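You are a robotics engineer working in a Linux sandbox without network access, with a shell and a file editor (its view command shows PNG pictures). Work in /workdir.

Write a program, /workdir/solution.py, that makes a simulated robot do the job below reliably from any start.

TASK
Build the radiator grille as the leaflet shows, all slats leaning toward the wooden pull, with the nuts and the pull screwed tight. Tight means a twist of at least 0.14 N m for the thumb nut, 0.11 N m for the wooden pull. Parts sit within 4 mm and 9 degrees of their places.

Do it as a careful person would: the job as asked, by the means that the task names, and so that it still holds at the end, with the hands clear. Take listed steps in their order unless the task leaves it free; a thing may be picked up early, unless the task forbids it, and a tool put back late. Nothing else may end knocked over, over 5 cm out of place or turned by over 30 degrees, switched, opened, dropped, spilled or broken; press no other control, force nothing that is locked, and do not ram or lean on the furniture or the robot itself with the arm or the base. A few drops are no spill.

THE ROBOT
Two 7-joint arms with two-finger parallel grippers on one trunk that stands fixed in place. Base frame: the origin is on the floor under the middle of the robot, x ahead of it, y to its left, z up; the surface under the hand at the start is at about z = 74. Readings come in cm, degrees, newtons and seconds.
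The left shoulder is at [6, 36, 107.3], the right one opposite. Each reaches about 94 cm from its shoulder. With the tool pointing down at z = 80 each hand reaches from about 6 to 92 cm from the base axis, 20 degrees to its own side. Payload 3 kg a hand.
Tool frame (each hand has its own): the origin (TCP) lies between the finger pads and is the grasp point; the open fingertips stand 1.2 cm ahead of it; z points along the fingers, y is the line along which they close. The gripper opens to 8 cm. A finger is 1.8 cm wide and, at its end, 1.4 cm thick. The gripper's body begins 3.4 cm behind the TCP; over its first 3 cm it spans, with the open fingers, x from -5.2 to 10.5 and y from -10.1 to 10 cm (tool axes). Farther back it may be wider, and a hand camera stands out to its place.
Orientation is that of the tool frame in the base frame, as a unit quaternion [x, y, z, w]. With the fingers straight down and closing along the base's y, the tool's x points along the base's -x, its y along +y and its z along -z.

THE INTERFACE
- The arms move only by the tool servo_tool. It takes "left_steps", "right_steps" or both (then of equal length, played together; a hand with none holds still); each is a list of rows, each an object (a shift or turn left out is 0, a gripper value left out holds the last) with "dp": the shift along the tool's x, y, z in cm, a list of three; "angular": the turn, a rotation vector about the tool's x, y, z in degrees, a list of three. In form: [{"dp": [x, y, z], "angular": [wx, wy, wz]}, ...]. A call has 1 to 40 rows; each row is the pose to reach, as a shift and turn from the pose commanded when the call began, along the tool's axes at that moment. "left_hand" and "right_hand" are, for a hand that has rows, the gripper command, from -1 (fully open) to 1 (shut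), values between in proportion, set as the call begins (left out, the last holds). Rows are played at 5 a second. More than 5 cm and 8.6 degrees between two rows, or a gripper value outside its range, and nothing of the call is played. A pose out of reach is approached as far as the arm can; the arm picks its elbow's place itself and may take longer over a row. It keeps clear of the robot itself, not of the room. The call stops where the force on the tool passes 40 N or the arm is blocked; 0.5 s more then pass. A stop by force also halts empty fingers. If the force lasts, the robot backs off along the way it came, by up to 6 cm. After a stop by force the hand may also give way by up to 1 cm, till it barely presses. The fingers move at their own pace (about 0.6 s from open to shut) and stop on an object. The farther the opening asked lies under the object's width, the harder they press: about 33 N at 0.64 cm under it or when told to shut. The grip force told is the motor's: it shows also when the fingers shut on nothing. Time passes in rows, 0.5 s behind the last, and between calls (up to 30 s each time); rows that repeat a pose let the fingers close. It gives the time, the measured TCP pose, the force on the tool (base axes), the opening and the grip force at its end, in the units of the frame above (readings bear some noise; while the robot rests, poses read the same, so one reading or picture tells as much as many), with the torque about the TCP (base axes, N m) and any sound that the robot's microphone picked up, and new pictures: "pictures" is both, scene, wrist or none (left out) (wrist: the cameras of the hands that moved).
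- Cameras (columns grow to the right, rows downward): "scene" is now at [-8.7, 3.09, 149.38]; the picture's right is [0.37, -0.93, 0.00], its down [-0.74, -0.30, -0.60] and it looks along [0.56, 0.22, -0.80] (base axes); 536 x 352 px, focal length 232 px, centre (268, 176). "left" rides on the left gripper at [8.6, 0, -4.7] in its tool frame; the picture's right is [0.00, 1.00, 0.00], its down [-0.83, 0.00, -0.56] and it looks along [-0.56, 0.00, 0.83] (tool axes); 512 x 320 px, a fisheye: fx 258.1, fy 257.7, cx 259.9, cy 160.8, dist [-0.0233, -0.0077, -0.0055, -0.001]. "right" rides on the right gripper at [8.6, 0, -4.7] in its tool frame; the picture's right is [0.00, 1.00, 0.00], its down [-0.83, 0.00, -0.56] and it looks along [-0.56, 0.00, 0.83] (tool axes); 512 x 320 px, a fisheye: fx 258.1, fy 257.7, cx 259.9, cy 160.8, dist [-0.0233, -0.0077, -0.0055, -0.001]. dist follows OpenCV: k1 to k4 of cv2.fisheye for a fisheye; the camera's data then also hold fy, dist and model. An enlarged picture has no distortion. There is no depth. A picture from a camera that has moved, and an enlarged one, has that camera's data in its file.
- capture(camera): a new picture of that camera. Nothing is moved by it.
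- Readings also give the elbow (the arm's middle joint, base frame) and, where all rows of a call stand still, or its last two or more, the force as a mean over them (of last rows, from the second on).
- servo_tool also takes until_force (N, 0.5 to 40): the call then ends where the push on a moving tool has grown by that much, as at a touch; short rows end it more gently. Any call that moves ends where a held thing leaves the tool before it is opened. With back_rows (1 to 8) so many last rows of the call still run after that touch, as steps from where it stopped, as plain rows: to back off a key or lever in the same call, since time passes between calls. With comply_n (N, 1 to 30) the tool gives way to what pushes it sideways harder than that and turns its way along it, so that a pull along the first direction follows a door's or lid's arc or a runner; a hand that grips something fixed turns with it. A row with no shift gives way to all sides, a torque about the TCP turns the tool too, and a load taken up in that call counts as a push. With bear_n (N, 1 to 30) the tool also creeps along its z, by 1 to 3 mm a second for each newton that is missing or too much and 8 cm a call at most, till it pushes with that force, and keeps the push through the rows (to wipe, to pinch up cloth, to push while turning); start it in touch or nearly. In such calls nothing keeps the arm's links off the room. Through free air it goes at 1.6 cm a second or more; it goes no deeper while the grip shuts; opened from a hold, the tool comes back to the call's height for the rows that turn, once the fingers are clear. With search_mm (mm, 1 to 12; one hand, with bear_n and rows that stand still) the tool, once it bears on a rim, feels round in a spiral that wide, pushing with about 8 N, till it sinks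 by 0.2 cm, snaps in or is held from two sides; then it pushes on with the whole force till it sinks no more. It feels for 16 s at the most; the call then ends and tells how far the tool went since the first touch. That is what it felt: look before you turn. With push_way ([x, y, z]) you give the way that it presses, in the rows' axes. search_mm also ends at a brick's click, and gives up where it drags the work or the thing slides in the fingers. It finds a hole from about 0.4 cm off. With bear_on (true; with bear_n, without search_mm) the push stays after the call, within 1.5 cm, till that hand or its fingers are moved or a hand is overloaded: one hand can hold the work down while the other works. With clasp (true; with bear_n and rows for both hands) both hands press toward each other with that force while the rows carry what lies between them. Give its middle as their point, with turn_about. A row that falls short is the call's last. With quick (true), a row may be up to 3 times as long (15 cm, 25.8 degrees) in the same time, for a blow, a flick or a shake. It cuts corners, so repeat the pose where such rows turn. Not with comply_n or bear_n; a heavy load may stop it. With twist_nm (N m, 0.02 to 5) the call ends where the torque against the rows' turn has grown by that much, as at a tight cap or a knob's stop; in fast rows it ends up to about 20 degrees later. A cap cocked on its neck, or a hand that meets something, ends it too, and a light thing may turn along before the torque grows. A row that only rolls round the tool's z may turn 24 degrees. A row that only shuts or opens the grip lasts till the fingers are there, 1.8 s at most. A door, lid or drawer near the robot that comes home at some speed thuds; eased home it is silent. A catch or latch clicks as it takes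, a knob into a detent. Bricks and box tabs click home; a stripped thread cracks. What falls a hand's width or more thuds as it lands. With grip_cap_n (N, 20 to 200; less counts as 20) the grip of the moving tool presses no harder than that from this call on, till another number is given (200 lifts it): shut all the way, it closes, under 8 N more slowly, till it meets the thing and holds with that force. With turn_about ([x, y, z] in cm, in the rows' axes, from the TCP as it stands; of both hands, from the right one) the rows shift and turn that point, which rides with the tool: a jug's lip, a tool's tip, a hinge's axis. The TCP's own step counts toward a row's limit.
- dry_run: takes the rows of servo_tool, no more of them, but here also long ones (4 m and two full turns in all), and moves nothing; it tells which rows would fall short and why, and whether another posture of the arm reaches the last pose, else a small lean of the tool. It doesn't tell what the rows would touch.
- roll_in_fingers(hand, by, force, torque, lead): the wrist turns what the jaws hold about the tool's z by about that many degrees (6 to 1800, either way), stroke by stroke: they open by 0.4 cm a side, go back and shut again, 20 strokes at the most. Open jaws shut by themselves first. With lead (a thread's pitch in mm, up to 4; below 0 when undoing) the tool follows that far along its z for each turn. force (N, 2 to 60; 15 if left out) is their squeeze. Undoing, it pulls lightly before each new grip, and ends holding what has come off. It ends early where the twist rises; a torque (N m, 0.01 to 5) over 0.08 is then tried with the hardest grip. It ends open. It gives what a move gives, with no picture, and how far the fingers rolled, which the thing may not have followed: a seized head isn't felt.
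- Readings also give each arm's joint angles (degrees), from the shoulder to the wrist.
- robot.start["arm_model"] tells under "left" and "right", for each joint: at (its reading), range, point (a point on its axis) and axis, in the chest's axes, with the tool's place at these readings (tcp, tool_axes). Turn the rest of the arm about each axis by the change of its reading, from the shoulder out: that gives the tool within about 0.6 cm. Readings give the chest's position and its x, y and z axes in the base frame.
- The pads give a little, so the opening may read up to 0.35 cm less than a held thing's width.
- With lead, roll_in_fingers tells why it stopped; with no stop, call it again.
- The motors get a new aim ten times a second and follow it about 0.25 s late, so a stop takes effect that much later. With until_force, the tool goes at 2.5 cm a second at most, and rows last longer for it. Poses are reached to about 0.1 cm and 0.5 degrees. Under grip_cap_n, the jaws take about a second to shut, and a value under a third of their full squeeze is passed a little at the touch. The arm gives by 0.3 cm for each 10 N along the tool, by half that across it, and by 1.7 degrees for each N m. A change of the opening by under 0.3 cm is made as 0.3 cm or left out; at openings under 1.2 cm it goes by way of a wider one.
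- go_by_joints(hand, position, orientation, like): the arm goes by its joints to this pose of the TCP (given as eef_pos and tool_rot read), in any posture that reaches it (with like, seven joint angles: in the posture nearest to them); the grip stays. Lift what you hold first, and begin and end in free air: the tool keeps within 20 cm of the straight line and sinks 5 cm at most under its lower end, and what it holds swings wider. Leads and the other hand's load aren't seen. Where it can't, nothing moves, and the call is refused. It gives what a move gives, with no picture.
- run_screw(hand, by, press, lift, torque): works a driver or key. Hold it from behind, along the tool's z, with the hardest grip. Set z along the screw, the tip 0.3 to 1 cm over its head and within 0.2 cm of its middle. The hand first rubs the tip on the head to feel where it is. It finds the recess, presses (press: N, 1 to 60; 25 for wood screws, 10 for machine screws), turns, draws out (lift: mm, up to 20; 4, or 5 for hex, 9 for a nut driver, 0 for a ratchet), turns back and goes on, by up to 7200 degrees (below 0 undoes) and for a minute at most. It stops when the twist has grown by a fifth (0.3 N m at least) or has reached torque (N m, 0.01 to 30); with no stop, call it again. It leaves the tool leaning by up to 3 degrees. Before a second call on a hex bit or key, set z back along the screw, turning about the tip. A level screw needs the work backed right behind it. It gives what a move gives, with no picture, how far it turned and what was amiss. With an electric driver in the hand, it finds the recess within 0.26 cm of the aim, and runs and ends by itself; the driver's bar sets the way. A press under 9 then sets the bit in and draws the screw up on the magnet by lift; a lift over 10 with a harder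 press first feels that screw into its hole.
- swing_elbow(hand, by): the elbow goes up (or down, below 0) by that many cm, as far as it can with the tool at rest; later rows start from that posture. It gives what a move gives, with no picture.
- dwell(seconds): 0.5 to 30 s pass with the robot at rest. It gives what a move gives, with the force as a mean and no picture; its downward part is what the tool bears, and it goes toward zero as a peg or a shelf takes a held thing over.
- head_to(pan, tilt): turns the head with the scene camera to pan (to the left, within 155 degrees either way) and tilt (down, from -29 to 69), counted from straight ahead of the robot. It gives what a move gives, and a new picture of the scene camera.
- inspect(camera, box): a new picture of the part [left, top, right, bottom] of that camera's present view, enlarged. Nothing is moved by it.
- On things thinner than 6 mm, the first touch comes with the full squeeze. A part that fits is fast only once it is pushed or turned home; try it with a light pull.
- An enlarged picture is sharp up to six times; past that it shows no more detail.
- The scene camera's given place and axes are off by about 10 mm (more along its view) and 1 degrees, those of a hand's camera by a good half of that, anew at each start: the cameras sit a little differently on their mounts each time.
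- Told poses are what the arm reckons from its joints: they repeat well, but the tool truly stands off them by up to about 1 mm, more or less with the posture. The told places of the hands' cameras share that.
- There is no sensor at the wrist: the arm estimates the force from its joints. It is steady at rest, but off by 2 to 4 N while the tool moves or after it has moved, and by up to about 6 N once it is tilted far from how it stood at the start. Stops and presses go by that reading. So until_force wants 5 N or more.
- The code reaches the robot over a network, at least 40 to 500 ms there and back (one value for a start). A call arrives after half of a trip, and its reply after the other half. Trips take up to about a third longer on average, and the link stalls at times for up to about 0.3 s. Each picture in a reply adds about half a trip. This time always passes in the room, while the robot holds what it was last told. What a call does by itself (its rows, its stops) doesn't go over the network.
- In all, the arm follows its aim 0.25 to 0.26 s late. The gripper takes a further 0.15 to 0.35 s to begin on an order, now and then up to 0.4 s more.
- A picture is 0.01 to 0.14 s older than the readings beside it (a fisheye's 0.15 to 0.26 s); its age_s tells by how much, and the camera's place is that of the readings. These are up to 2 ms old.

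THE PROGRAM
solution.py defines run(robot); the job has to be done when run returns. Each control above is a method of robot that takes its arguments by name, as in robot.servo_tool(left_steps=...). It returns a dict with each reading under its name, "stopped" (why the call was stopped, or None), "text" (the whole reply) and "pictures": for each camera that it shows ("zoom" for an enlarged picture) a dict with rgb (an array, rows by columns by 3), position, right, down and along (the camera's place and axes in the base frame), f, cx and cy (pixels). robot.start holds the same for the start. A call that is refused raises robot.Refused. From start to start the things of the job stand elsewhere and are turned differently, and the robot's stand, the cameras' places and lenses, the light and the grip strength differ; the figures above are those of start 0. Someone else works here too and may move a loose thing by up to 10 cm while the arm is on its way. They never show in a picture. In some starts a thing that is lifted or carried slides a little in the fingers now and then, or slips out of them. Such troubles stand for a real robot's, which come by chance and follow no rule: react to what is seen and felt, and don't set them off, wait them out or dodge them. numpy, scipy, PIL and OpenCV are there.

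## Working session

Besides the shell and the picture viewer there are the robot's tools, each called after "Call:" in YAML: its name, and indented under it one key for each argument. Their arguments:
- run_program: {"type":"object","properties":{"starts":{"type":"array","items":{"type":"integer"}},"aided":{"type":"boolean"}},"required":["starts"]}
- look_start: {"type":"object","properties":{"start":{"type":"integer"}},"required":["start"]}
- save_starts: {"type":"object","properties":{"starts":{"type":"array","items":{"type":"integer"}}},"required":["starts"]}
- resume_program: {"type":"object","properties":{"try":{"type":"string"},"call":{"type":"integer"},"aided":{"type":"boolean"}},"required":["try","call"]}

Start 0 reads:
clock: 0.0
left_eef_pos: [47.51, 45.73, 100.05]
left_tool_rot: [0.0, 1.0, 0.001, 0.001]
left_contact_force: [0.0, 0.0, 0.0]
left_moment: [0.0, 0.0, 0.0]
left_grip_width: 8.01
left_gripper_force: 0.1
left_joint angles: [-15.3, -15.5, 2.1, 146.9, 0.7, 48.5, -13.7]
left_elbow: [5.6, 35.59, 140.0]
right_eef_pos: [40.8, 4.48, 105.3]
right_tool_rot: [0.0, 1.0, 0.0, 0.0]
right_contact_force: [0.0, 0.0, 0.0]
right_moment: [0.0, 0.0, 0.0]
right_grip_width: 8.01
right_gripper_force: 0.0
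right_joint angles: [44.1, -1.3, 5.2, 122.8, 0.2, 58.4, 49.2]
right_elbow: [10.91, -30.2, 139.1]
chest position: [0.0, -0.0, 107.3]
chest axes: [[1.0, 0.0, 0.0], [0.0, 1.0, 0.0], [0.0, 0.0, 1.0]]
head pan, tilt: [21.9, 53.2]
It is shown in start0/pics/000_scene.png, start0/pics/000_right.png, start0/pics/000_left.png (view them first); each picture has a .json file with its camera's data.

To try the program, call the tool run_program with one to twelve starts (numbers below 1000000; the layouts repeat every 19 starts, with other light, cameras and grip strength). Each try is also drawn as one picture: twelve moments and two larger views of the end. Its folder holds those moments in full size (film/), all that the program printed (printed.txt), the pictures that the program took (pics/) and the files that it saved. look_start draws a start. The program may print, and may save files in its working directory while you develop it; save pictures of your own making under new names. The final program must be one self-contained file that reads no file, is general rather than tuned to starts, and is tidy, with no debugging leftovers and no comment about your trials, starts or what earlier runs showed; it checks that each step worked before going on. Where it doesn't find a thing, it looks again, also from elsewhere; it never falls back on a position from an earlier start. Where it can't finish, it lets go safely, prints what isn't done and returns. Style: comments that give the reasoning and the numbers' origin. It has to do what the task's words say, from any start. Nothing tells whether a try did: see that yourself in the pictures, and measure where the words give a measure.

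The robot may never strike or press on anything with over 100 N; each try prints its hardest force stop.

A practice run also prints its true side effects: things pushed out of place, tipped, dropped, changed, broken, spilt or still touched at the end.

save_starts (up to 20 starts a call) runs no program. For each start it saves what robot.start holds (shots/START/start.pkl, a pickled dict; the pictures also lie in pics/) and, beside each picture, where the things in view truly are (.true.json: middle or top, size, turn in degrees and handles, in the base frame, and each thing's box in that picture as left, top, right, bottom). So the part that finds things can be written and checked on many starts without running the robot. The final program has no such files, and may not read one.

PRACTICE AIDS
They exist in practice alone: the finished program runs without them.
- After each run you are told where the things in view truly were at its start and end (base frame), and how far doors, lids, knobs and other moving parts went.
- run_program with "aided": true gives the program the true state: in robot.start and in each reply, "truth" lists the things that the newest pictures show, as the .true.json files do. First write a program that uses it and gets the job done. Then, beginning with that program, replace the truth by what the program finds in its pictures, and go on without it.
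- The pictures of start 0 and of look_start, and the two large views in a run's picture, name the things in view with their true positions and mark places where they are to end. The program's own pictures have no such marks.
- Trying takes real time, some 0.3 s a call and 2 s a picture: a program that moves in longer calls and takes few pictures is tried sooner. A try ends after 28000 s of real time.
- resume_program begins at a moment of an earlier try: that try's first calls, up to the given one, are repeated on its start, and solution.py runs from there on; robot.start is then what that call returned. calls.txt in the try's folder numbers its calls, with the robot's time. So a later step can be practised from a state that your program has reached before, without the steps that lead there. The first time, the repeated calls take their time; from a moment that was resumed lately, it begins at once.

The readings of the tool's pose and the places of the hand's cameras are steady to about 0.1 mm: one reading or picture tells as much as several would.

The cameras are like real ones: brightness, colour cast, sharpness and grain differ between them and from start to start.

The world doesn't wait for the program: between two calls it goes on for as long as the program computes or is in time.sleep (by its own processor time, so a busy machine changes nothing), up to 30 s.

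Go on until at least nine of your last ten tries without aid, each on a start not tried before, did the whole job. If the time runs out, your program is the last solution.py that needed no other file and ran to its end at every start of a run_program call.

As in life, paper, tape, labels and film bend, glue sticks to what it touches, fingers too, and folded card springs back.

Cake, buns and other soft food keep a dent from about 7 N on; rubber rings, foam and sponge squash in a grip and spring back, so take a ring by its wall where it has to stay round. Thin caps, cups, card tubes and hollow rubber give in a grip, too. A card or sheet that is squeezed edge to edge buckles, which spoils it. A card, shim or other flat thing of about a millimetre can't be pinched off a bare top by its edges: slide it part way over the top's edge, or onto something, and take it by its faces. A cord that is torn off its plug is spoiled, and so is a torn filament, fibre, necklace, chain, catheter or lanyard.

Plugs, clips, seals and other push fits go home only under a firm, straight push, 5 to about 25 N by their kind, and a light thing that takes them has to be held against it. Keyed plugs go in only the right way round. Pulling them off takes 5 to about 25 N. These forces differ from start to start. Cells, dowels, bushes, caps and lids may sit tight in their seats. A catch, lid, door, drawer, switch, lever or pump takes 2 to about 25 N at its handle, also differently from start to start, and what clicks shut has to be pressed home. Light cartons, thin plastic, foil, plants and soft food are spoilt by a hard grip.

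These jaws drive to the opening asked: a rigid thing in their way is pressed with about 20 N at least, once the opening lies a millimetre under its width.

```bash
cd /workdir; ls -laR . | head -50; cat start0/pics/*.json; nproc; free -g; python3 -c "import cv2, scipy, numpy; print(cv2.__version__, scipy.__version__, numpy.__version__)"
```

```text
.:
total 16
drwxr-xr-x  4 agent agent 4096 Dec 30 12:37 .
drwxr-xr-x 22 root  root  4096 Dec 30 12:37 ..
drwxr-xr-x  2 agent agent 4096 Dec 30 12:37 pics
drwxr-xr-x  3 agent agent 4096 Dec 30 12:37 start0

./pics:
total 8
drwxr-xr-x 2 agent agent 4096 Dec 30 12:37 .
drwxr-xr-x 4 agent agent 4096 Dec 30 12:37 ..

./start0:
total 12
drwxr-xr-x 3 agent agent 4096 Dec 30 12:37 .
drwxr-xr-x 4 agent agent 4096 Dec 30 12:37 ..
drwxr-xr-x 2 agent agent 4096 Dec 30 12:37 pics

./start0/pics:
total 736
drwxr-xr-x 2 agent agent   4096 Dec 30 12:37 .
drwxr-xr-x 3 agent agent   4096 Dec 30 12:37 ..
-rw-r--r-- 1 agent agent    270 Jan  1  1970 000_left.json
-rw-r--r-- 1 agent agent 230750 Jan  1  1970 000_left.png
-rw-r--r-- 1 agent agent    270 Jan  1  1970 000_right.json
-rw-r--r-- 1 agent agent 224901 Jan  1  1970 000_right.png
-rw-r--r-- 1 agent agent    194 Jan  1  1970 000_scene.json
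-rw-r--r-- 1 agent agent 273015 Jan  1  1970 000_scene.png
{"position": [38.87, 45.78, 104.82], "right": [0.001, 1.0, 0.0014], "down": [0.8259, -0.0016, 0.5638], "along": [0.5638, 0.0006, -0.8259], "f": 258.1, "cx": 259.9, "cy": 160.8, "fy": 257.7, "dist": [-0.0233, -0.0077, -0.0055, -0.001], "model": "fisheye", "age_s": 0.201}{"position": [32.23, 4.53, 110.02], "right": [-0.0004, 1.0, 0.0003], "down": [0.8272, 0.0001, 0.5619], "along": [0.5619, 0.0004, -0.8272], "f": 258.1, "cx": 259.9, "cy": 160.8, "fy": 257.7, "dist": [-0.0233, -0.0077, -0.0055, -0.001], "model": "fisheye", "age_s": 0.189}{"position": [-8.7, 3.09, 149.38], "right": [0.3728, -0.9279, 0.0], "down": [-0.7433, -0.2986, -0.5986], "along": [0.5554, 0.2231, -0.8011], "f": 231.7, "cx": 268.0, "cy": 176.0, "age_s": 0.042}2
               total        used        free      shared  buff/cache   available
Mem:               3           0           3           0           0           3
Swap:              0           0           0
4.12.0 1.16.1 2.3.5
```

View /workdir/start0/pics/000_scene.png

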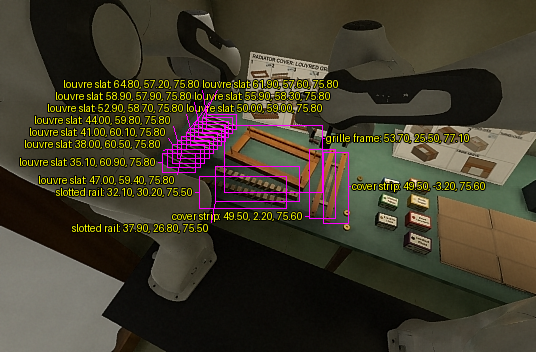

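View /workdir/start0/pics/000_right.png

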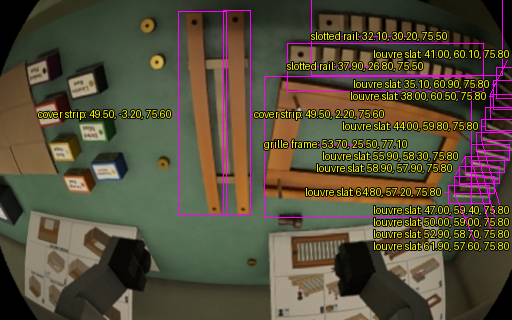

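View /workdir/start0/pics/000_left.png

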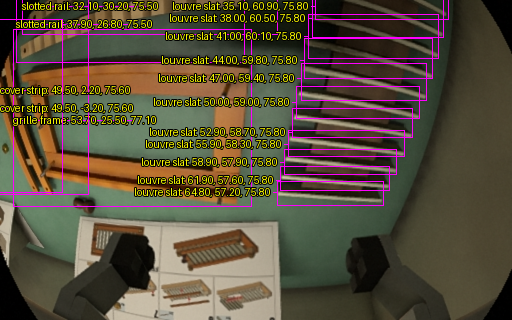

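Call:
save_starts:
  starts: [0,1,2,3,4,5,6,7,8,9,10,11,12,13,14,15,16,17,18]

```text
shots/0: start.pkl, pics/000_scene.true.json, pics/000_right.true.json, pics/000_left.true.json
shots/1: start.pkl, pics/000_scene.true.json, pics/000_right.true.json, pics/000_left.true.json
shots/2: start.pkl, pics/000_scene.true.json, pics/000_right.true.json, pics/000_left.true.json
shots/3: start.pkl, pics/000_scene.true.json, pics/000_right.true.json, pics/000_left.true.json
shots/4: start.pkl, pics/000_scene.true.json, pics/000_right.true.json, pics/000_left.true.json
shots/5: start.pkl, pics/000_scene.true.json, pics/000_right.true.json, pics/000_left.true.json
shots/6: start.pkl, pics/000_scene.true.json, pics/000_right.true.json, pics/000_left.true.json
shots/7: start.pkl, pics/000_scene.true.json, pics/000_right.true.json, pics/000_left.true.json
shots/8: start.pkl, pics/000_scene.true.json, pics/000_right.true.json, pics/000_left.true.json
shots/9: start.pkl, pics/000_scene.true.json, pics/000_right.true.json, pics/000_left.true.json
shots/10: start.pkl, pics/000_scene.true.json, pics/000_right.true.json, pics/000_left.true.json
shots/11: start.pkl, pics/000_scene.true.json, pics/000_right.true.json, pics/000_left.true.json
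shots/12: start.pkl, pics/000_scene.true.json, pics/000_right.true.json, pics/000_left.true.json
shots/13: start.pkl, pics/000_scene.true.json, pics/000_right.true.json, pics/000_left.true.json
shots/14: start.pkl, pics/000_scene.true.json, pics/000_right.true.json, pics/000_left.true.json
shots/15: start.pkl, pics/000_scene.true.json, pics/000_right.true.json, pics/000_left.true.json
shots/16: start.pkl, pics/000_scene.true.json, pics/000_right.true.json, pics/000_left.true.json
shots/17: start.pkl, pics/000_scene.true.json, pics/000_right.true.json, pics/000_left.true.json
shots/18: start.pkl, pics/000_scene.true.json, pics/000_right.true.json, pics/000_left.true.json
```

Call:
look_start:
  start: 1

```text
clock: 0.0
left_eef_pos: [51.36, 35.2, 105.24]
left_tool_rot: [-0.001, 1.0, 0.0, 0.0]
left_contact_force: [0.0, 0.0, 0.0]
left_moment: [0.0, 0.0, 0.0]
left_grip_width: 8.0
left_gripper_force: 0.1
left_joint angles: [0.9, -14.9, 0.1, 137.9, 0.0, 57.0, 1.1]
left_elbow: [5.91, 36.0, 140.01]
right_eef_pos: [62.21, -13.29, 101.89]
right_tool_rot: [0.0, 1.0, 0.0, 0.0]
right_contact_force: [0.0, 0.0, 0.0]
right_moment: [0.0, 0.0, 0.0]
right_grip_width: 8.0
right_gripper_force: 0.1
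right_joint angles: [18.3, 12.8, 3.9, 109.8, -1.0, 57.5, 22.7]
right_elbow: [20.1, -30.71, 136.31]
chest position: [-0.0, 0.0, 107.29]
chest axes: [[1.0, 0.0004, 0.0], [-0.0004, 1.0, 0.0], [0.0, 0.0, 1.0]]
head pan, tilt: [16.0, 51.5]
pictures: runs/002_start1/pics/000_scene.png, runs/002_start1/pics/000_right.png, runs/002_start1/pics/000_left.png
```

```bash
cd /workdir; cat shots/0/pics/000_scene.true.json; echo; cat shots/0/pics/000_right.true.json; echo; python3 -c "
import pickle
d=pickle.load(open('shots/0/start.pkl','rb'))
for k,v in d.items():
    if k=='pictures':
        for c,p in v.items(): print(c,{a:(b if a!='rgb' else b.shape) for a,b in p.items()})
    else: print(k,repr(v))
"; ls shots/0/pics
```

```text
{"time_s": 0.0, "things": [{"name": "grille frame", "centre": [53.7, 25.5, 77.1], "size": [37.0, 20.0, 6.2], "yaw": -97.0, "tilt": 0, "foot_top_z": [74.0, 80.2], "box": [224, 125, 322, 192]}, {"name": "slotted rail", "centre": [32.1, 30.2, 75.5], "size": [35.0, 2.2, 3.0], "yaw": -86.0, "tilt": 0, "foot_top_z": [74.0, 77.0], "box": [199, 176, 286, 208]}, {"name": "cover strip", "centre": [49.5, 2.2, 75.6], "size": [35.0, 2.2, 0.8], "yaw": 0.0, "tilt": 0, "foot_top_z": [75.2, 76.0], "box": [309, 149, 335, 218]}, {"name": "slotted rail", "centre": [37.9, 26.8, 75.5], "size": [35.0, 2.2, 3.0], "yaw": -90.0, "tilt": 0, "foot_top_z": [74.0, 77.0], "box": [215, 166, 299, 201]}, {"name": "cover strip", "centre": [49.5, -3.2, 75.6], "size": [35.0, 2.2, 0.8], "yaw": 0.0, "tilt": 0, "foot_top_z": [75.2, 76.0], "box": [323, 152, 348, 223]}, {"name": "louvre slat", "centre": [35.1, 60.9, 75.8], "size": [0.6, 17.0, 2.4], "yaw": -7.0, "tilt": 0, "foot_top_z": [74.6, 77.0], "box": [162, 153, 195, 172]}, {"name": "louvre slat", "centre": [38.0, 60.5, 75.8], "size": [0.6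, 17.0, 2.4], "yaw": -7.0, "tilt": 0, "foot_top_z": [74.6, 77.0], "box": [167, 149, 200, 167]}, {"name": "louvre slat", "centre": [41.0, 60.1, 75.8], "size": [0.6, 17.0, 2.4], "yaw": -7.0, "tilt": 0, "foot_top_z": [74.6, 77.0], "box": [172, 144, 204, 163]}, {"name": "louvre slat", "centre": [44.0, 59.8, 75.8], "size": [0.6, 17.0, 2.4], "yaw": -7.0, "tilt": 0, "foot_top_z": [74.6, 77.0], "box": [177, 140, 209, 158]}, {"name": "louvre slat", "centre": [47.0, 59.4, 75.8], "size": [0.6, 17.0, 2.4], "yaw": -7.0, "tilt": 0, "foot_top_z": [74.6, 77.0], "box": [181, 136, 213, 153]}, {"name": "louvre slat", "centre": [50.0, 59.0, 75.8], "size": [0.6, 17.0, 2.4], "yaw": -7.0, "tilt": 0, "foot_top_z": [74.6, 77.0], "box": [186, 132, 217, 149]}, {"name": "louvre slat", "centre": [52.9, 58.7, 75.8], "size": [0.6, 17.0, 2.4], "yaw": -7.0, "tilt": 0, "foot_top_z": [74.6, 77.0], "box": [190, 128, 221, 145]}, {"name": "louvre slat", "centre": [55.9, 58.3, 75.8], "size": [0.6, 17.0, 2.4], "yaw": -7.0, "tilt": 0, "foot_top_z": [74.6, 77.0], "box": [194, 124, 225, 141]}, {"name": "louvre slat", "centre": [58.9, 57.9, 75.8], "size": [0.6, 17.0, 2.4], "yaw": -7.0, "tilt": 0, "foot_top_z": [74.6, 77.0], "box": [198, 121, 228, 137]}, {"name": "louvre slat", "centre": [61.9, 57.6, 75.8], "size": [0.6, 17.0, 2.4], "yaw": -7.0, "tilt": 0, "foot_top_z": [74.6, 77.0], "box": [202, 117, 232, 133]}, {"name": "louvre slat", "centre": [64.8, 57.2, 75.8], "size": [0.6, 17.0, 2.4], "yaw": -7.0, "tilt": 0, "foot_top_z": [74.6, 77.0], "box": [206, 114, 236, 129]}]}
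{"time_s": 0.0, "things": [{"name": "grille frame", "centre": [53.7, 25.5, 77.1], "size": [37.0, 20.0, 6.2], "yaw": -97.0, "tilt": 0, "foot_top_z": [74.0, 80.2], "box": [264, 76, 471, 217]}, {"name": "slotted rail", "centre": [32.1, 30.2, 75.5], "size": [35.0, 2.2, 3.0], "yaw": -86.0, "tilt": 0, "foot_top_z": [74.0, 77.0], "box": [311, -6, 502, 75]}, {"name": "cover strip", "centre": [49.5, 2.2, 75.6], "size": [35.0, 2.2, 0.8], "yaw": 0.0, "tilt": 0, "foot_top_z": [75.2, 76.0], "box": [223, 10, 250, 214]}, {"name": "slotted rail", "centre": [37.9, 26.8, 75.5], "size": [35.0, 2.2, 3.0], "yaw": -90.0, "tilt": 0, "foot_top_z": [74.0, 77.0], "box": [287, 43, 483, 91]}, {"name": "cover strip", "centre": [49.5, -3.2, 75.6], "size": [35.0, 2.2, 0.8], "yaw": 0.0, "tilt": 0, "foot_top_z": [75.2, 76.0], "box": [178, 11, 226, 214]}, {"name": "louvre slat", "centre": [35.1, 60.9, 75.8], "size": [0.6, 17.0, 2.4], "yaw": -7.0, "tilt": 0, "foot_top_z": [74.6, 77.0], "box": [496, 67, 531, 98]}, {"name": "louvre slat", "centre": [38.0, 60.5, 75.8], "size": [0.6, 17.0, 2.4], "yaw": -7.0, "tilt": 0, "foot_top_z": [74.6, 77.0], "box": [493, 80, 528, 109]}, {"name": "louvre slat", "centre": [41.0, 60.1, 75.8], "size": [0.6, 17.0, 2.4], "yaw": -7.0, "tilt": 0, "foot_top_z": [74.6, 77.0], "box": [490, 94, 525, 119]}, {"name": "louvre slat", "centre": [44.0, 59.8, 75.8], "size": [0.6, 17.0, 2.4], "yaw": -7.0, "tilt": 0, "foot_top_z": [74.6, 77.0], "box": [485, 107, 522, 130]}, {"name": "louvre slat", "centre": [47.0, 59.4, 75.8], "size": [0.6, 17.0, 2.4], "yaw": -7.0, "tilt": 0, "foot_top_z": [74.6, 77.0], "box": [481, 119, 517, 140]}, {"name": "louvre slat", "centre": [50.0, 59.0, 75.8], "size": [0.6, 17.0, 2.4], "yaw": -7.0, "tilt": 0, "foot_top_z": [74.6, 77.0], "box": [476, 132, 513, 150]},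 {"name": "louvre slat", "centre": [52.9, 58.7, 75.8], "size": [0.6, 17.0, 2.4], "yaw": -7.0, "tilt": 0, "foot_top_z": [74.6, 77.0], "box": [471, 144, 509, 160]}, {"name": "louvre slat", "centre": [55.9, 58.3, 75.8], "size": [0.6, 17.0, 2.4], "yaw": -7.0, "tilt": 0, "foot_top_z": [74.6, 77.0], "box": [465, 156, 504, 172]}, {"name": "louvre slat", "centre": [58.9, 57.9, 75.8], "size": [0.6, 17.0, 2.4], "yaw": -7.0, "tilt": 0, "foot_top_z": [74.6, 77.0], "box": [459, 166, 499, 183]}, {"name": "louvre slat", "centre": [61.9, 57.6, 75.8], "size": [0.6, 17.0, 2.4], "yaw": -7.0, "tilt": 0, "foot_top_z": [74.6, 77.0], "box": [454, 176, 494, 193]}, {"name": "louvre slat", "centre": [64.8, 57.2, 75.8], "size": [0.6, 17.0, 2.4], "yaw": -7.0, "tilt": 0, "foot_top_z": [74.6, 77.0], "box": [448, 185, 489, 203]}]}
stopped None
text 'clock: 0.0\nleft_eef_pos: [47.51, 45.73, 100.05]\nleft_tool_rot: [0.0, 1.0, 0.001, 0.001]\nleft_contact_force: [0.0, 0.0, 0.0]\nleft_moment: [0.0, 0.0, 0.0]\nleft_grip_width: 8.01\nleft_gripper_force: 0.1\nleft_joint angles: [-15.3, -15.5, 2.1, 146.9, 0.7, 48.5, -13.7]\nleft_elbow: [5.6, 35.59, 140.0]\nright_eef_pos: [40.8, 4.48, 105.3]\nright_tool_rot: [0.0, 1.0, 0.0, 0.0]\nright_contact_force: [0.0, 0.0, 0.0]\nright_moment: [0.0, 0.0, 0.0]\nright_grip_width: 8.01\nright_gripper_force: 0.0\nright_joint angles: [44.1, -1.3, 5.2, 122.8, 0.2, 58.4, 49.2]\nright_elbow: [10.91, -30.2, 139.1]\nchest position: [0.0, -0.0, 107.3]\nchest axes: [[1.0, 0.0, 0.0], [0.0, 1.0, 0.0], [0.0, 0.0, 1.0]]\nhead pan, tilt: [21.9, 53.2]'
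clock 0.0
left_eef_pos [47.51, 45.73, 100.05]
left_tool_rot [0.0, 1.0, 0.001, 0.001]
left_contact_force [0.0, 0.0, 0.0]
left_moment [0.0, 0.0, 0.0]
left_grip_width 8.01
left_gripper_force 0.1
left_joint angles [-15.3, -15.5, 2.1, 146.9, 0.7, 48.5, -13.7]
left_elbow [5.6, 35.59, 140.0]
right_eef_pos [40.8, 4.48, 105.3]
right_tool_rot [0.0, 1.0, 0.0, 0.0]
right_contact_force [0.0, 0.0, 0.0]
right_moment [0.0, 0.0, 0.0]
right_grip_width 8.01
right_gripper_force 0.0
right_joint angles [44.1, -1.3, 5.2, 122.8, 0.2, 58.4, 49.2]
right_elbow [10.91, -30.2, 139.1]
chest position [0.0, -0.0, 107.3]
chest axes [[1.0, 0.0, 0.0], [0.0, 1.0, 0.0], [0.0, 0.0, 1.0]]
head pan, tilt [21.9, 53.2]
scene {'position': array([ -8.7 ,   3.09, 149.38]), 'right': array([ 0.3728, -0.9279,  0.    ]), 'down': array([-0.7433, -0.2986, -0.5986]), 'along': array([ 0.5554,  0.2231, -0.8011]), 'f': 231.7, 'cx': 268.0, 'cy': 176.0, 'age_s': 0.042, 'rgb': (352, 536, 3)}
right {'position': array([ 32.23,   4.53, 110.02]), 'right': array([-4.e-04,  1.e+00,  3.e-04]), 'down': array([8.272e-01, 1.000e-04, 5.619e-01]), 'along': array([ 5.619e-01,  4.000e-04, -8.272e-01]), 'f': 258.1, 'cx': 259.9, 'cy': 160.8, 'fy': 257.7, 'dist': array([-0.0233, -0.0077, -0.0055, -0.001 ]), 'model': 'fisheye', 'age_s': 0.189, 'rgb': (320, 512, 3)}
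left {'position': array([ 38.87,  45.78, 104.82]), 'right': array([0.001 , 1.    , 0.0014]), 'down': array([ 0.8259, -0.0016,  0.5638]), 'along': array([ 5.638e-01,  6.000e-04, -8.259e-01]), 'f': 258.1, 'cx': 259.9, 'cy': 160.8, 'fy': 257.7, 'dist': array([-0.0233, -0.0077, -0.0055, -0.001 ]), 'model': 'fisheye', 'age_s': 0.201, 'rgb': (320, 512, 3)}
arm_model {'left': {'at': [-15.3, -15.45, 2.11, 146.86, 0.67, 48.45, -13.74], 'range': [[-164.0, 164.0], [-99.0, 99.0], [-164.0, 164.0], [6.0, 174.0], [-164.0, 164.0], [-33.0, 179.0], [-209.0, 119.0]], 'point': [[6.0, 36.0, 0.0], [6.0, 36.0, 0.0], [-2.12, 33.78, 30.46], [5.63, 35.58, 32.65], [38.92, 43.62, 13.44], [38.92, 43.62, 13.44], [47.49, 45.72, 2.76]], 'axis': [[0.0, 0.0, -1.0], [-0.2638, 0.9646, 0.0], [0.257, 0.0703, -0.9639], [-0.2294, 0.9733, 0.0098], [-0.7284, -0.1783, 0.6615], [-0.2369, 0.9715, 0.001], [-0.002, -0.0015, 1.0]], 'slides': [False, False, False, False, False, False, False], 'tcp': [47.51, 45.74, -7.24], 'tool_axes': [[-1.0, 0.0006, -0.002], [0.0006, 1.0, 0.0015], [0.002, 0.0015, -1.0]]}, 'right': {'at': [44.06, -1.27, 5.22, 122.85, 0.17, 58.4, 49.17], 'range': [[-164.0, 164.0], [-99.0, 99.0], [-164.0, 164.0], [6.0, 174.0], [-164.0, 164.0], [-33.0, 179.0], [-209.0, 119.0]], 'point': [[6.0, -36.0, 0.0], [6.0, -36.0, 0.0], [5.5, -36.49, 31.59], [10.88, -30.23, 31.77], [35.06, -2.18, 18.69], [35.06, -2.18, 18.69], [40.8, 4.48, 7.99]], 'axis': [[0.0, 0.0, 1.0], [-0.6954, 0.7186, 0.0], [-0.0159, -0.0154, 0.9998], [-0.7579, 0.6523, -0.002], [0.5565, 0.645, -0.5238], [-0.7569, 0.6535, 0.0005], [-0.0002, 0.0005, -1.0]], 'slides': [False, False, False, False, False, False, False], 'tcp': [40.8, 4.49, -2.01], 'tool_axes': [[-1.0, -0.0004, 0.0002], [-0.0004, 1.0, 0.0005], [-0.0002, 0.0005, -1.0]]}}
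000_left.json
000_left.png
000_left.true.json
000_right.json
000_right.png
000_right.true.json
000_scene.json
000_scene.png
000_scene.true.json
```

View /workdir/runs/002_start1/pics/000_scene.png

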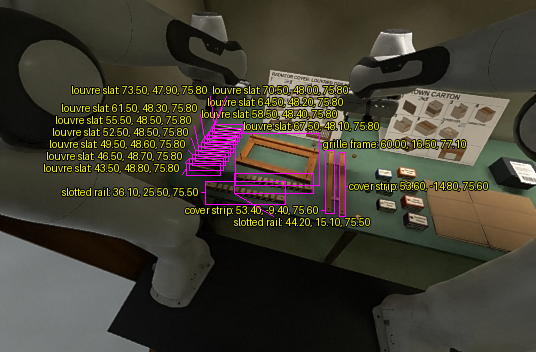

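```bash
cd /workdir; mkdir -p dev out; cat > dev/mont.py <<'E'
import pickle, numpy as np, cv2, json
ims=[]
for s in range(19):
    d=pickle.load(open(f'shots/{s}/start.pkl','rb'))
    im=d['pictures']['scene']['rgb'][60:290,100:500].copy()
    cv2.putText(im,str(s),(5,20),0,0.7,(255,255,0),2)
    ims.append(im)
    T={}
    for c in ('scene','left','right'):
        for t in json.load(open(f'shots/{s}/pics/000_{c}.true.json'))['things']:
            T[(t['name'],tuple(t['centre']))]=t
    print('start',s,d['left_eef_pos'],d['right_eef_pos'],d['head pan, tilt'], d['chest position'])
    sl=[t for t in T.values() if t['name']=='louvre slat']
    for t in T.values():
        if t['name']!='louvre slat': print('   ',t['name'],t['centre'],t['size'],t['yaw'],t['foot_top_z'])
    print('    slats',len(sl),sl[0]['centre'],sl[-1]['centre'],sl[0]['size'],sl[0]['yaw'],sl[0]['foot_top_z'])
ims.append(ims[0]*0)
M=np.vstack([np.hstack(ims[i*4:i*4+4]) for i in range(5)])
cv2.imwrite('out/mont.png',M[...,::-1])
E
python3 dev/mont.py
```

```text
start 0 [47.51, 45.73, 100.05] [40.8, 4.48, 105.3] [21.9, 53.2] [0.0, -0.0, 107.3]
    grille frame [53.7, 25.5, 77.1] [37.0, 20.0, 6.2] -97.0 [74.0, 80.2]
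    slotted rail [32.1, 30.2, 75.5] [35.0, 2.2, 3.0] -86.0 [74.0, 77.0]
    cover strip [49.5, 2.2, 75.6] [35.0, 2.2, 0.8] 0.0 [75.2, 76.0]
    slotted rail [37.9, 26.8, 75.5] [35.0, 2.2, 3.0] -90.0 [74.0, 77.0]
    cover strip [49.5, -3.2, 75.6] [35.0, 2.2, 0.8] 0.0 [75.2, 76.0]
    slats 11 [35.1, 60.9, 75.8] [64.8, 57.2, 75.8] [0.6, 17.0, 2.4] -7.0 [74.6, 77.0]
start 1 [51.36, 35.2, 105.24] [62.21, -13.29, 101.89] [16.0, 51.5] [-0.0, 0.0, 107.29]
    grille frame [60.0, 16.5, 77.1] [37.0, 20.0, 6.2] -95.0 [74.0, 80.2]
    slotted rail [36.1, 25.5, 75.5] [35.0, 2.2, 3.0] -88.0 [74.0, 77.0]
    cover strip [53.4, -9.4, 75.6] [35.0, 2.2, 0.8] 2.0 [75.2, 76.0]
    slotted rail [44.2, 15.1, 75.5] [35.0, 2.2, 3.0] -87.0 [74.0, 77.0]
    cover strip [53.6, -14.8, 75.6] [35.0, 2.2, 0.8] 2.0 [75.2, 76.0]
    slats 11 [43.5, 48.8, 75.8] [73.5, 47.9, 75.8] [0.6, 17.0, 2.4] -2.0 [74.6, 77.0]
start 2 [46.74, 47.9, 103.26] [48.44, 2.75, 102.16] [22.9, 54.0] [0.02, 0.0, 107.32]
    grille frame [53.1, 21.8, 77.1] [37.0, 20.0, 6.2] -92.0 [74.0, 80.2]
    slotted rail [32.7, 28.0, 75.5] [35.0, 2.2, 3.0] -98.0 [74.0, 77.0]
    cover strip [49.5, -2.8, 75.6] [35.0, 2.2, 0.8] 0.0 [75.2, 76.0]
    slotted rail [39.0, 20.0, 75.5] [35.0, 2.2, 3.0] -90.0 [74.0, 77.0]
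    cover strip [49.5, -8.2, 75.6] [35.0, 2.2, 0.8] 0.0 [75.2, 76.0]
    slats 11 [34.1, 57.3, 75.8] [63.9, 53.9, 75.8] [0.6, 17.0, 2.4] -7.0 [74.6, 77.0]
start 3 [57.21, 28.61, 98.45] [58.22, -17.4, 99.56] [5.5, 50.6] [0.0, -0.02, 107.3]
    grille frame [55.3, 12.2, 77.1] [37.0, 20.0, 6.2] -91.0 [74.0, 80.2]
    slotted rail [34.4, 10.4, 75.5] [35.0, 2.2, 3.0] -91.0 [74.0, 77.0]
    cover strip [50.5, -12.1, 75.6] [35.0, 2.2, 0.8] -2.0 [75.2, 76.0]
    slotted rail [42.2, 15.4, 75.5] [35.0, 2.2, 3.0] -90.0 [74.0, 77.0]
    cover strip [50.3, -17.5, 75.6] [35.0, 2.2, 0.8] -2.0 [75.2, 76.0]
    slats 11 [34.6, 42.7, 75.8] [64.3, 47.0, 75.8] [0.6, 17.0, 2.4] 8.0 [74.6, 77.0]
start 4 [47.16, 33.5, 101.79] [51.24, -13.41, 98.03] [12.7, 50.2] [-0.0, -0.01, 107.31]
    grille frame [62.0, 16.0, 77.1] [37.0, 20.0, 6.2] -90.0 [74.0, 80.2]
    slotted rail [36.4, 20.8, 75.5] [35.0, 2.2, 3.0] -90.0 [74.0, 77.0]
    cover strip [58.2, -8.4, 75.6] [35.0, 2.2, 0.8] -1.0 [75.2, 76.0]
    slotted rail [43.9, 14.3, 75.5] [35.0, 2.2, 3.0] -91.0 [74.0, 77.0]
    cover strip [58.1, -13.8, 75.6] [35.0, 2.2, 0.8] -1.0 [75.2, 76.0]
    slats 11 [36.8, 49.5, 75.8] [66.8, 50.0, 75.8] [0.6, 17.0, 2.4] 1.0 [74.6, 77.0]
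start 5 [57.43, 36.27, 98.83] [49.85, -12.3, 106.64] [13.4, 52.4] [-0.0, -0.02, 107.32]
    grille frame [57.5, 11.4, 77.1] [37.0, 20.0, 6.2] 99.0 [74.0, 80.2]
    slotted rail [33.0, 15.9, 75.5] [35.0, 2.2, 3.0] -82.0 [74.0, 77.0]
    cover strip [49.6, -12.3, 75.6] [35.0, 2.2, 0.8] 1.0 [75.2, 76.0]
    slotted rail [39.8, 9.7, 75.5] [35.0, 2.2, 3.0] -89.0 [74.0, 77.0]
    cover strip [49.7, -17.7, 75.6] [35.0, 2.2, 0.8] 1.0 [75.2, 76.0]
    slats 11 [37.9, 45.2, 75.8] [67.6, 41.2, 75.8] [0.6, 17.0, 2.4] -8.0 [74.6, 77.0]
start 6 [48.58, 32.03, 105.6] [55.02, -8.65, 98.91] [11.5, 48.2] [0.01, 0.0, 107.29]
    grille frame [62.9, 15.1, 77.1] [37.0, 20.0, 6.2] -94.0 [74.0, 80.2]
    slotted rail [43.7, 19.3, 75.5] [35.0, 2.2, 3.0] -91.0 [74.0, 77.0]
    cover strip [59.5, -7.8, 75.6] [35.0, 2.2, 0.8] 0.0 [75.2, 76.0]
    slotted rail [48.7, 13.4, 75.5] [35.0, 2.2, 3.0] -91.0 [74.0, 77.0]
    cover strip [59.5, -13.2, 75.6] [35.0, 2.2, 0.8] 0.0 [75.2, 76.0]
    slats 11 [52.9, 53.1, 75.8] [82.3, 47.2, 75.8] [0.6, 17.0, 2.4] -11.0 [74.6, 77.0]
start 7 [44.46, 47.38, 101.33] [48.59, 0.42, 104.1] [15.9, 55.5] [-0.01, -0.01, 107.3]
    grille frame [48.5, 21.2, 77.1] [37.0, 20.0, 6.2] -94.0 [74.0, 80.2]
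    slotted rail [27.4, 23.8, 75.5] [35.0, 2.2, 3.0] -86.0 [74.0, 77.0]
    cover strip [45.0, -2.2, 75.6] [35.0, 2.2, 0.8] -4.0 [75.2, 76.0]
    slotted rail [33.4, 20.4, 75.5] [35.0, 2.2, 3.0] -88.0 [74.0, 77.0]
    cover strip [44.7, -7.6, 75.6] [35.0, 2.2, 0.8] -4.0 [75.2, 76.0]
    slats 11 [34.0, 55.2, 75.8] [63.9, 57.4, 75.8] [0.6, 17.0, 2.4] 4.0 [74.6, 77.0]
start 8 [46.9, 32.7, 105.66] [58.8, -15.18, 107.57] [18.0, 56.5] [-0.01, -0.01, 107.28]
    grille frame [53.8, 10.0, 77.1] [37.0, 20.0, 6.2] -88.0 [74.0, 80.2]
    slotted rail [26.9, 14.0, 75.5] [35.0, 2.2, 3.0] -89.0 [74.0, 77.0]
    cover strip [42.8, -13.2, 75.6] [35.0, 2.2, 0.8] 3.0 [75.2, 76.0]
    slotted rail [35.6, 10.9, 75.5] [35.0, 2.2, 3.0] -87.0 [74.0, 77.0]
    cover strip [43.1, -18.6, 75.6] [35.0, 2.2, 0.8] 3.0 [75.2, 76.0]
    slats 11 [27.0, 46.8, 75.8] [56.4, 40.5, 75.8] [0.6, 17.0, 2.4] -12.0 [74.6, 77.0]
start 9 [38.9, 37.06, 99.4] [68.31, 0.03, 98.5] [14.6, 53.4] [0.0, -0.01, 107.29]
    grille frame [53.2, 22.6, 77.1] [37.0, 20.0, 6.2] -89.0 [74.0, 80.2]
    slotted rail [30.6, 21.1, 75.5] [35.0, 2.2, 3.0] -89.0 [74.0, 77.0]
    cover strip [47.5, -2.3, 75.6] [35.0, 2.2, 0.8] -10.0 [75.2, 76.0]
    slotted rail [35.9, 25.0, 75.5] [35.0, 2.2, 3.0] -93.0 [74.0, 77.0]
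    cover strip [46.6, -7.7, 75.6] [35.0, 2.2, 0.8] -10.0 [75.2, 76.0]
    slats 11 [38.7, 53.8, 75.8] [68.7, 55.4, 75.8] [0.6, 17.0, 2.4] 3.0 [74.6, 77.0]
start 10 [61.44, 28.36, 104.5] [64.06, -15.16, 105.26] [5.3, 51.4] [0.0, -0.0, 107.3]
    grille frame [56.5, 10.6, 77.1] [37.0, 20.0, 6.2] -81.0 [74.0, 80.2]
    slotted rail [33.2, 22.5, 75.5] [35.0, 2.2, 3.0] -95.0 [74.0, 77.0]
    cover strip [49.5, -12.8, 75.6] [35.0, 2.2, 0.8] 0.0 [75.2, 76.0]
    slotted rail [39.5, 9.9, 75.5] [35.0, 2.2, 3.0] -88.0 [74.0, 77.0]
    cover strip [49.5, -18.2, 75.6] [35.0, 2.2, 0.8] 0.0 [75.2, 76.0]
    slats 11 [43.5, 42.5, 75.8] [73.4, 45.2, 75.8] [0.6, 17.0, 2.4] 5.0 [74.6, 77.0]
start 11 [60.96, 31.22, 101.1] [50.22, -19.83, 99.15] [4.7, 53.7] [-0.0, -0.0, 107.31]
    grille frame [54.6, 11.4, 77.1] [37.0, 20.0, 6.2] -84.0 [74.0, 80.2]
    slotted rail [32.9, 9.4, 75.5] [35.0, 2.2, 3.0] -94.0 [74.0, 77.0]
    cover strip [52.9, -16.3, 75.6] [35.0, 2.2, 0.8] 7.0 [75.2, 76.0]
    slotted rail [38.3, 10.2, 75.5] [35.0, 2.2, 3.0] -91.0 [74.0, 77.0]
    cover strip [53.5, -21.7, 75.6] [35.0, 2.2, 0.8] 7.0 [75.2, 76.0]
    slats 11 [43.3, 41.0, 75.8] [72.6, 47.1, 75.8] [0.6, 17.0, 2.4] 12.0 [74.6, 77.0]
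start 12 [54.08, 31.13, 107.72] [48.03, -6.73, 103.27] [11.4, 55.2] [0.02, -0.02, 107.31]
    grille frame [50.3, 17.4, 77.1] [37.0, 20.0, 6.2] -91.0 [74.0, 80.2]
    slotted rail [27.4, 14.3, 75.5] [35.0, 2.2, 3.0] -90.0 [74.0, 77.0]
    cover strip [44.3, -7.8, 75.6] [35.0, 2.2, 0.8] 5.0 [75.2, 76.0]
    slotted rail [34.4, 18.7, 75.5] [35.0, 2.2, 3.0] -95.0 [74.0, 77.0]
    cover strip [44.8, -13.2, 75.6] [35.0, 2.2, 0.8] 5.0 [75.2, 76.0]
    slats 11 [37.6, 49.4, 75.8] [67.5, 47.3, 75.8] [0.6, 17.0, 2.4] -4.0 [74.6, 77.0]
start 13 [51.13, 34.29, 107.9] [47.94, -7.68, 100.66] [8.2, 49.5] [0.01, -0.01, 107.28]
    grille frame [62.5, 17.8, 77.1] [37.0, 20.0, 6.2] 90.0 [74.0, 80.2]
    slotted rail [44.3, 23.0, 75.5] [35.0, 2.2, 3.0] -88.0 [74.0, 77.0]
    cover strip [59.5, -7.8, 75.6] [35.0, 2.2, 0.8] 0.0 [75.2, 76.0]
    slotted rail [49.0, 15.0, 75.5] [35.0, 2.2, 3.0] -90.0 [74.0, 77.0]
    cover strip [59.5, -13.2, 75.6] [35.0, 2.2, 0.8] 0.0 [75.2, 76.0]
    slats 11 [50.1, 47.5, 75.8] [79.8, 51.5, 75.8] [0.6, 17.0, 2.4] 8.0 [74.6, 77.0]
start 14 [54.32, 37.36, 99.07] [48.33, -3.73, 100.73] [18.7, 49.8] [-0.0, 0.01, 107.31]
    grille frame [63.7, 19.3, 77.1] [37.0, 20.0, 6.2] -93.0 [74.0, 80.2]
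    slotted rail [42.7, 21.6, 75.5] [35.0, 2.2, 3.0] -92.0 [74.0, 77.0]
    cover strip [66.7, -4.4, 75.6] [35.0, 2.2, 0.8] 1.0 [75.2, 76.0]
    slotted rail [47.9, 21.3, 75.5] [35.0, 2.2, 3.0] -87.0 [74.0, 77.0]
    cover strip [66.8, -9.8, 75.6] [35.0, 2.2, 0.8] 1.0 [75.2, 76.0]
    slats 11 [41.3, 51.7, 75.8] [71.3, 51.7, 75.8] [0.6, 17.0, 2.4] 0.0 [74.6, 77.0]
start 15 [35.75, 38.88, 108.48] [60.79, 1.37, 100.18] [24.7, 54.9] [0.02, 0.0, 107.3]
    grille frame [57.7, 24.3, 77.1] [37.0, 20.0, 6.2] -88.0 [74.0, 80.2]
    slotted rail [39.5, 24.1, 75.5] [35.0, 2.2, 3.0] -92.0 [74.0, 77.0]
    cover strip [54.5, 2.2, 75.6] [35.0, 2.2, 0.8] 0.0 [75.2, 76.0]
    slotted rail [44.0, 25.0, 75.5] [35.0, 2.2, 3.0] -90.0 [74.0, 77.0]
    cover strip [54.5, -3.2, 75.6] [35.0, 2.2, 0.8] 0.0 [75.2, 76.0]
    slats 11 [38.3, 54.9, 75.8] [67.4, 62.2, 75.8] [0.6, 17.0, 2.4] 14.0 [74.6, 77.0]
start 16 [53.84, 32.12, 104.72] [40.52, -6.57, 108.18] [11.5, 51.2] [-0.0, -0.03, 107.3]
    grille frame [58.5, 15.4, 77.1] [37.0, 20.0, 6.2] -97.0 [74.0, 80.2]
    slotted rail [32.6, 25.4, 75.5] [35.0, 2.2, 3.0] -96.0 [74.0, 77.0]
    cover strip [51.1, -8.0, 75.6] [35.0, 2.2, 0.8] 0.0 [75.2, 76.0]
    slotted rail [39.4, 13.3, 75.5] [35.0, 2.2, 3.0] -92.0 [74.0, 77.0]
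    cover strip [51.1, -13.4, 75.6] [35.0, 2.2, 0.8] 0.0 [75.2, 76.0]
    slats 11 [39.5, 46.0, 75.8] [69.1, 50.9, 75.8] [0.6, 17.0, 2.4] 9.0 [74.6, 77.0]
start 17 [50.13, 40.53, 101.0] [56.8, -0.94, 108.43] [20.1, 49.5] [-0.01, 0.01, 107.28]
    grille frame [61.8, 24.6, 77.1] [37.0, 20.0, 6.2] -90.0 [74.0, 80.2]
    slotted rail [41.9, 29.1, 75.5] [35.0, 2.2, 3.0] -95.0 [74.0, 77.0]
    cover strip [60.5, -1.1, 75.6] [35.0, 2.2, 0.8] -1.0 [75.2, 76.0]
    slotted rail [47.6, 25.6, 75.5] [35.0, 2.2, 3.0] -91.0 [74.0, 77.0]
    cover strip [60.4, -6.5, 75.6] [35.0, 2.2, 0.8] -1.0 [75.2, 76.0]
    slats 11 [41.0, 57.7, 75.8] [70.8, 54.0, 75.8] [0.6, 17.0, 2.4] -7.0 [74.6, 77.0]
start 18 [59.64, 32.14, 102.54] [51.23, -16.76, 105.52] [11.8, 52.2] [0.01, -0.0, 107.3]
    grille frame [58.2, 15.4, 77.1] [37.0, 20.0, 6.2] -89.0 [74.0, 80.2]
    slotted rail [36.4, 23.7, 75.5] [35.0, 2.2, 3.0] -85.0 [74.0, 77.0]
    cover strip [57.8, -8.2, 75.6] [35.0, 2.2, 0.8] 1.0 [75.2, 76.0]
    slotted rail [44.4, 17.7, 75.5] [35.0, 2.2, 3.0] -92.0 [74.0, 77.0]
    cover strip [57.9, -13.6, 75.6] [35.0, 2.2, 0.8] 1.0 [75.2, 76.0]
    slats 11 [44.7, 48.6, 75.8] [74.6, 46.0, 75.8] [0.6, 17.0, 2.4] -5.0 [74.6, 77.0]
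```

View /workdir/out/mont.png

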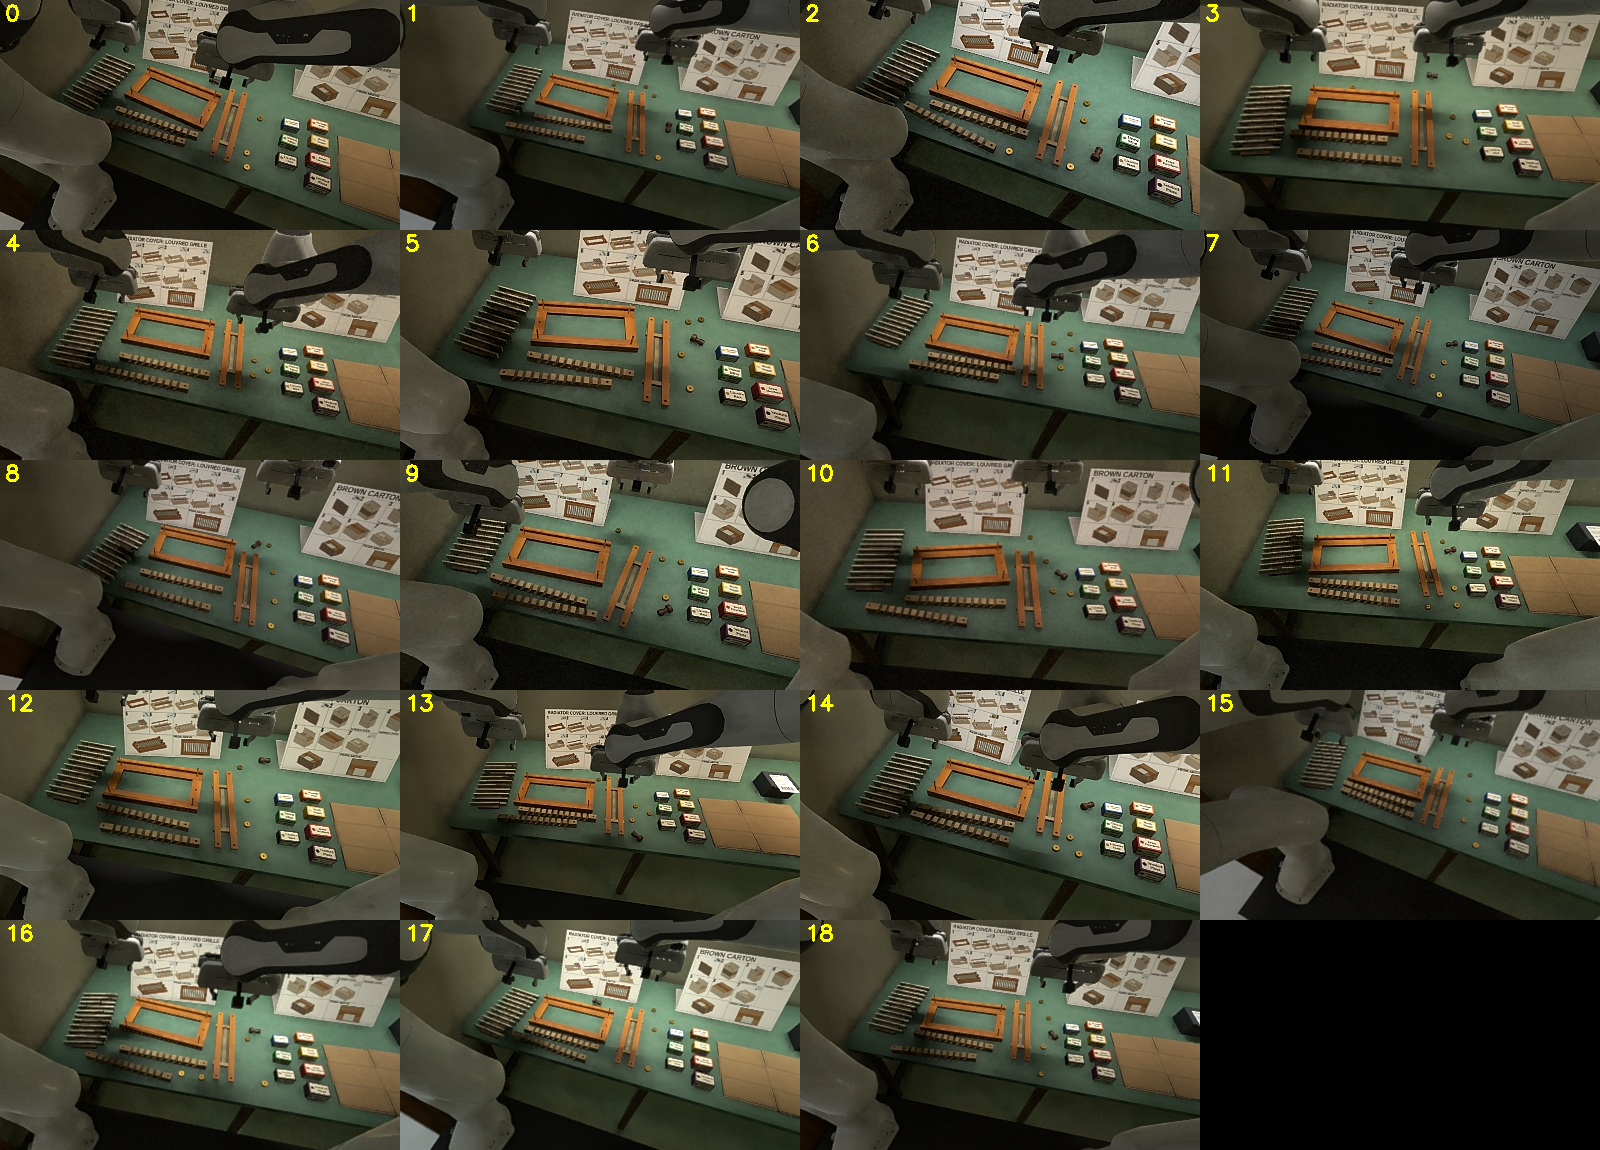

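```bash
cd /workdir; cat > solution.py <<'E'
import numpy as np, pickle
def run(robot):
    print(robot.start.get('truth'))
    r=robot.head_to(pan=10,tilt=40)
    r=robot.inspect(camera='scene',box=[180,70,330,170])
    print({k:v for k,v in r['pictures']['zoom'].items() if k!='rgb'}, r['pictures']['zoom']['rgb'].shape)
    print(r['text'])
    r=robot.inspect(camera='scene',box=[180,150,330,250])
    r=robot.inspect(camera='scene',box=[260,150,350,230])
    r=robot.inspect(camera='left',box=[60,190,320,320])
    print({k:v for k,v in r['pictures']['zoom'].items() if k!='rgb'}, r['pictures']['zoom']['rgb'].shape)
    r=robot.inspect(camera='right',box=[200,100,400,240])
E
```

```text
(no output)
```

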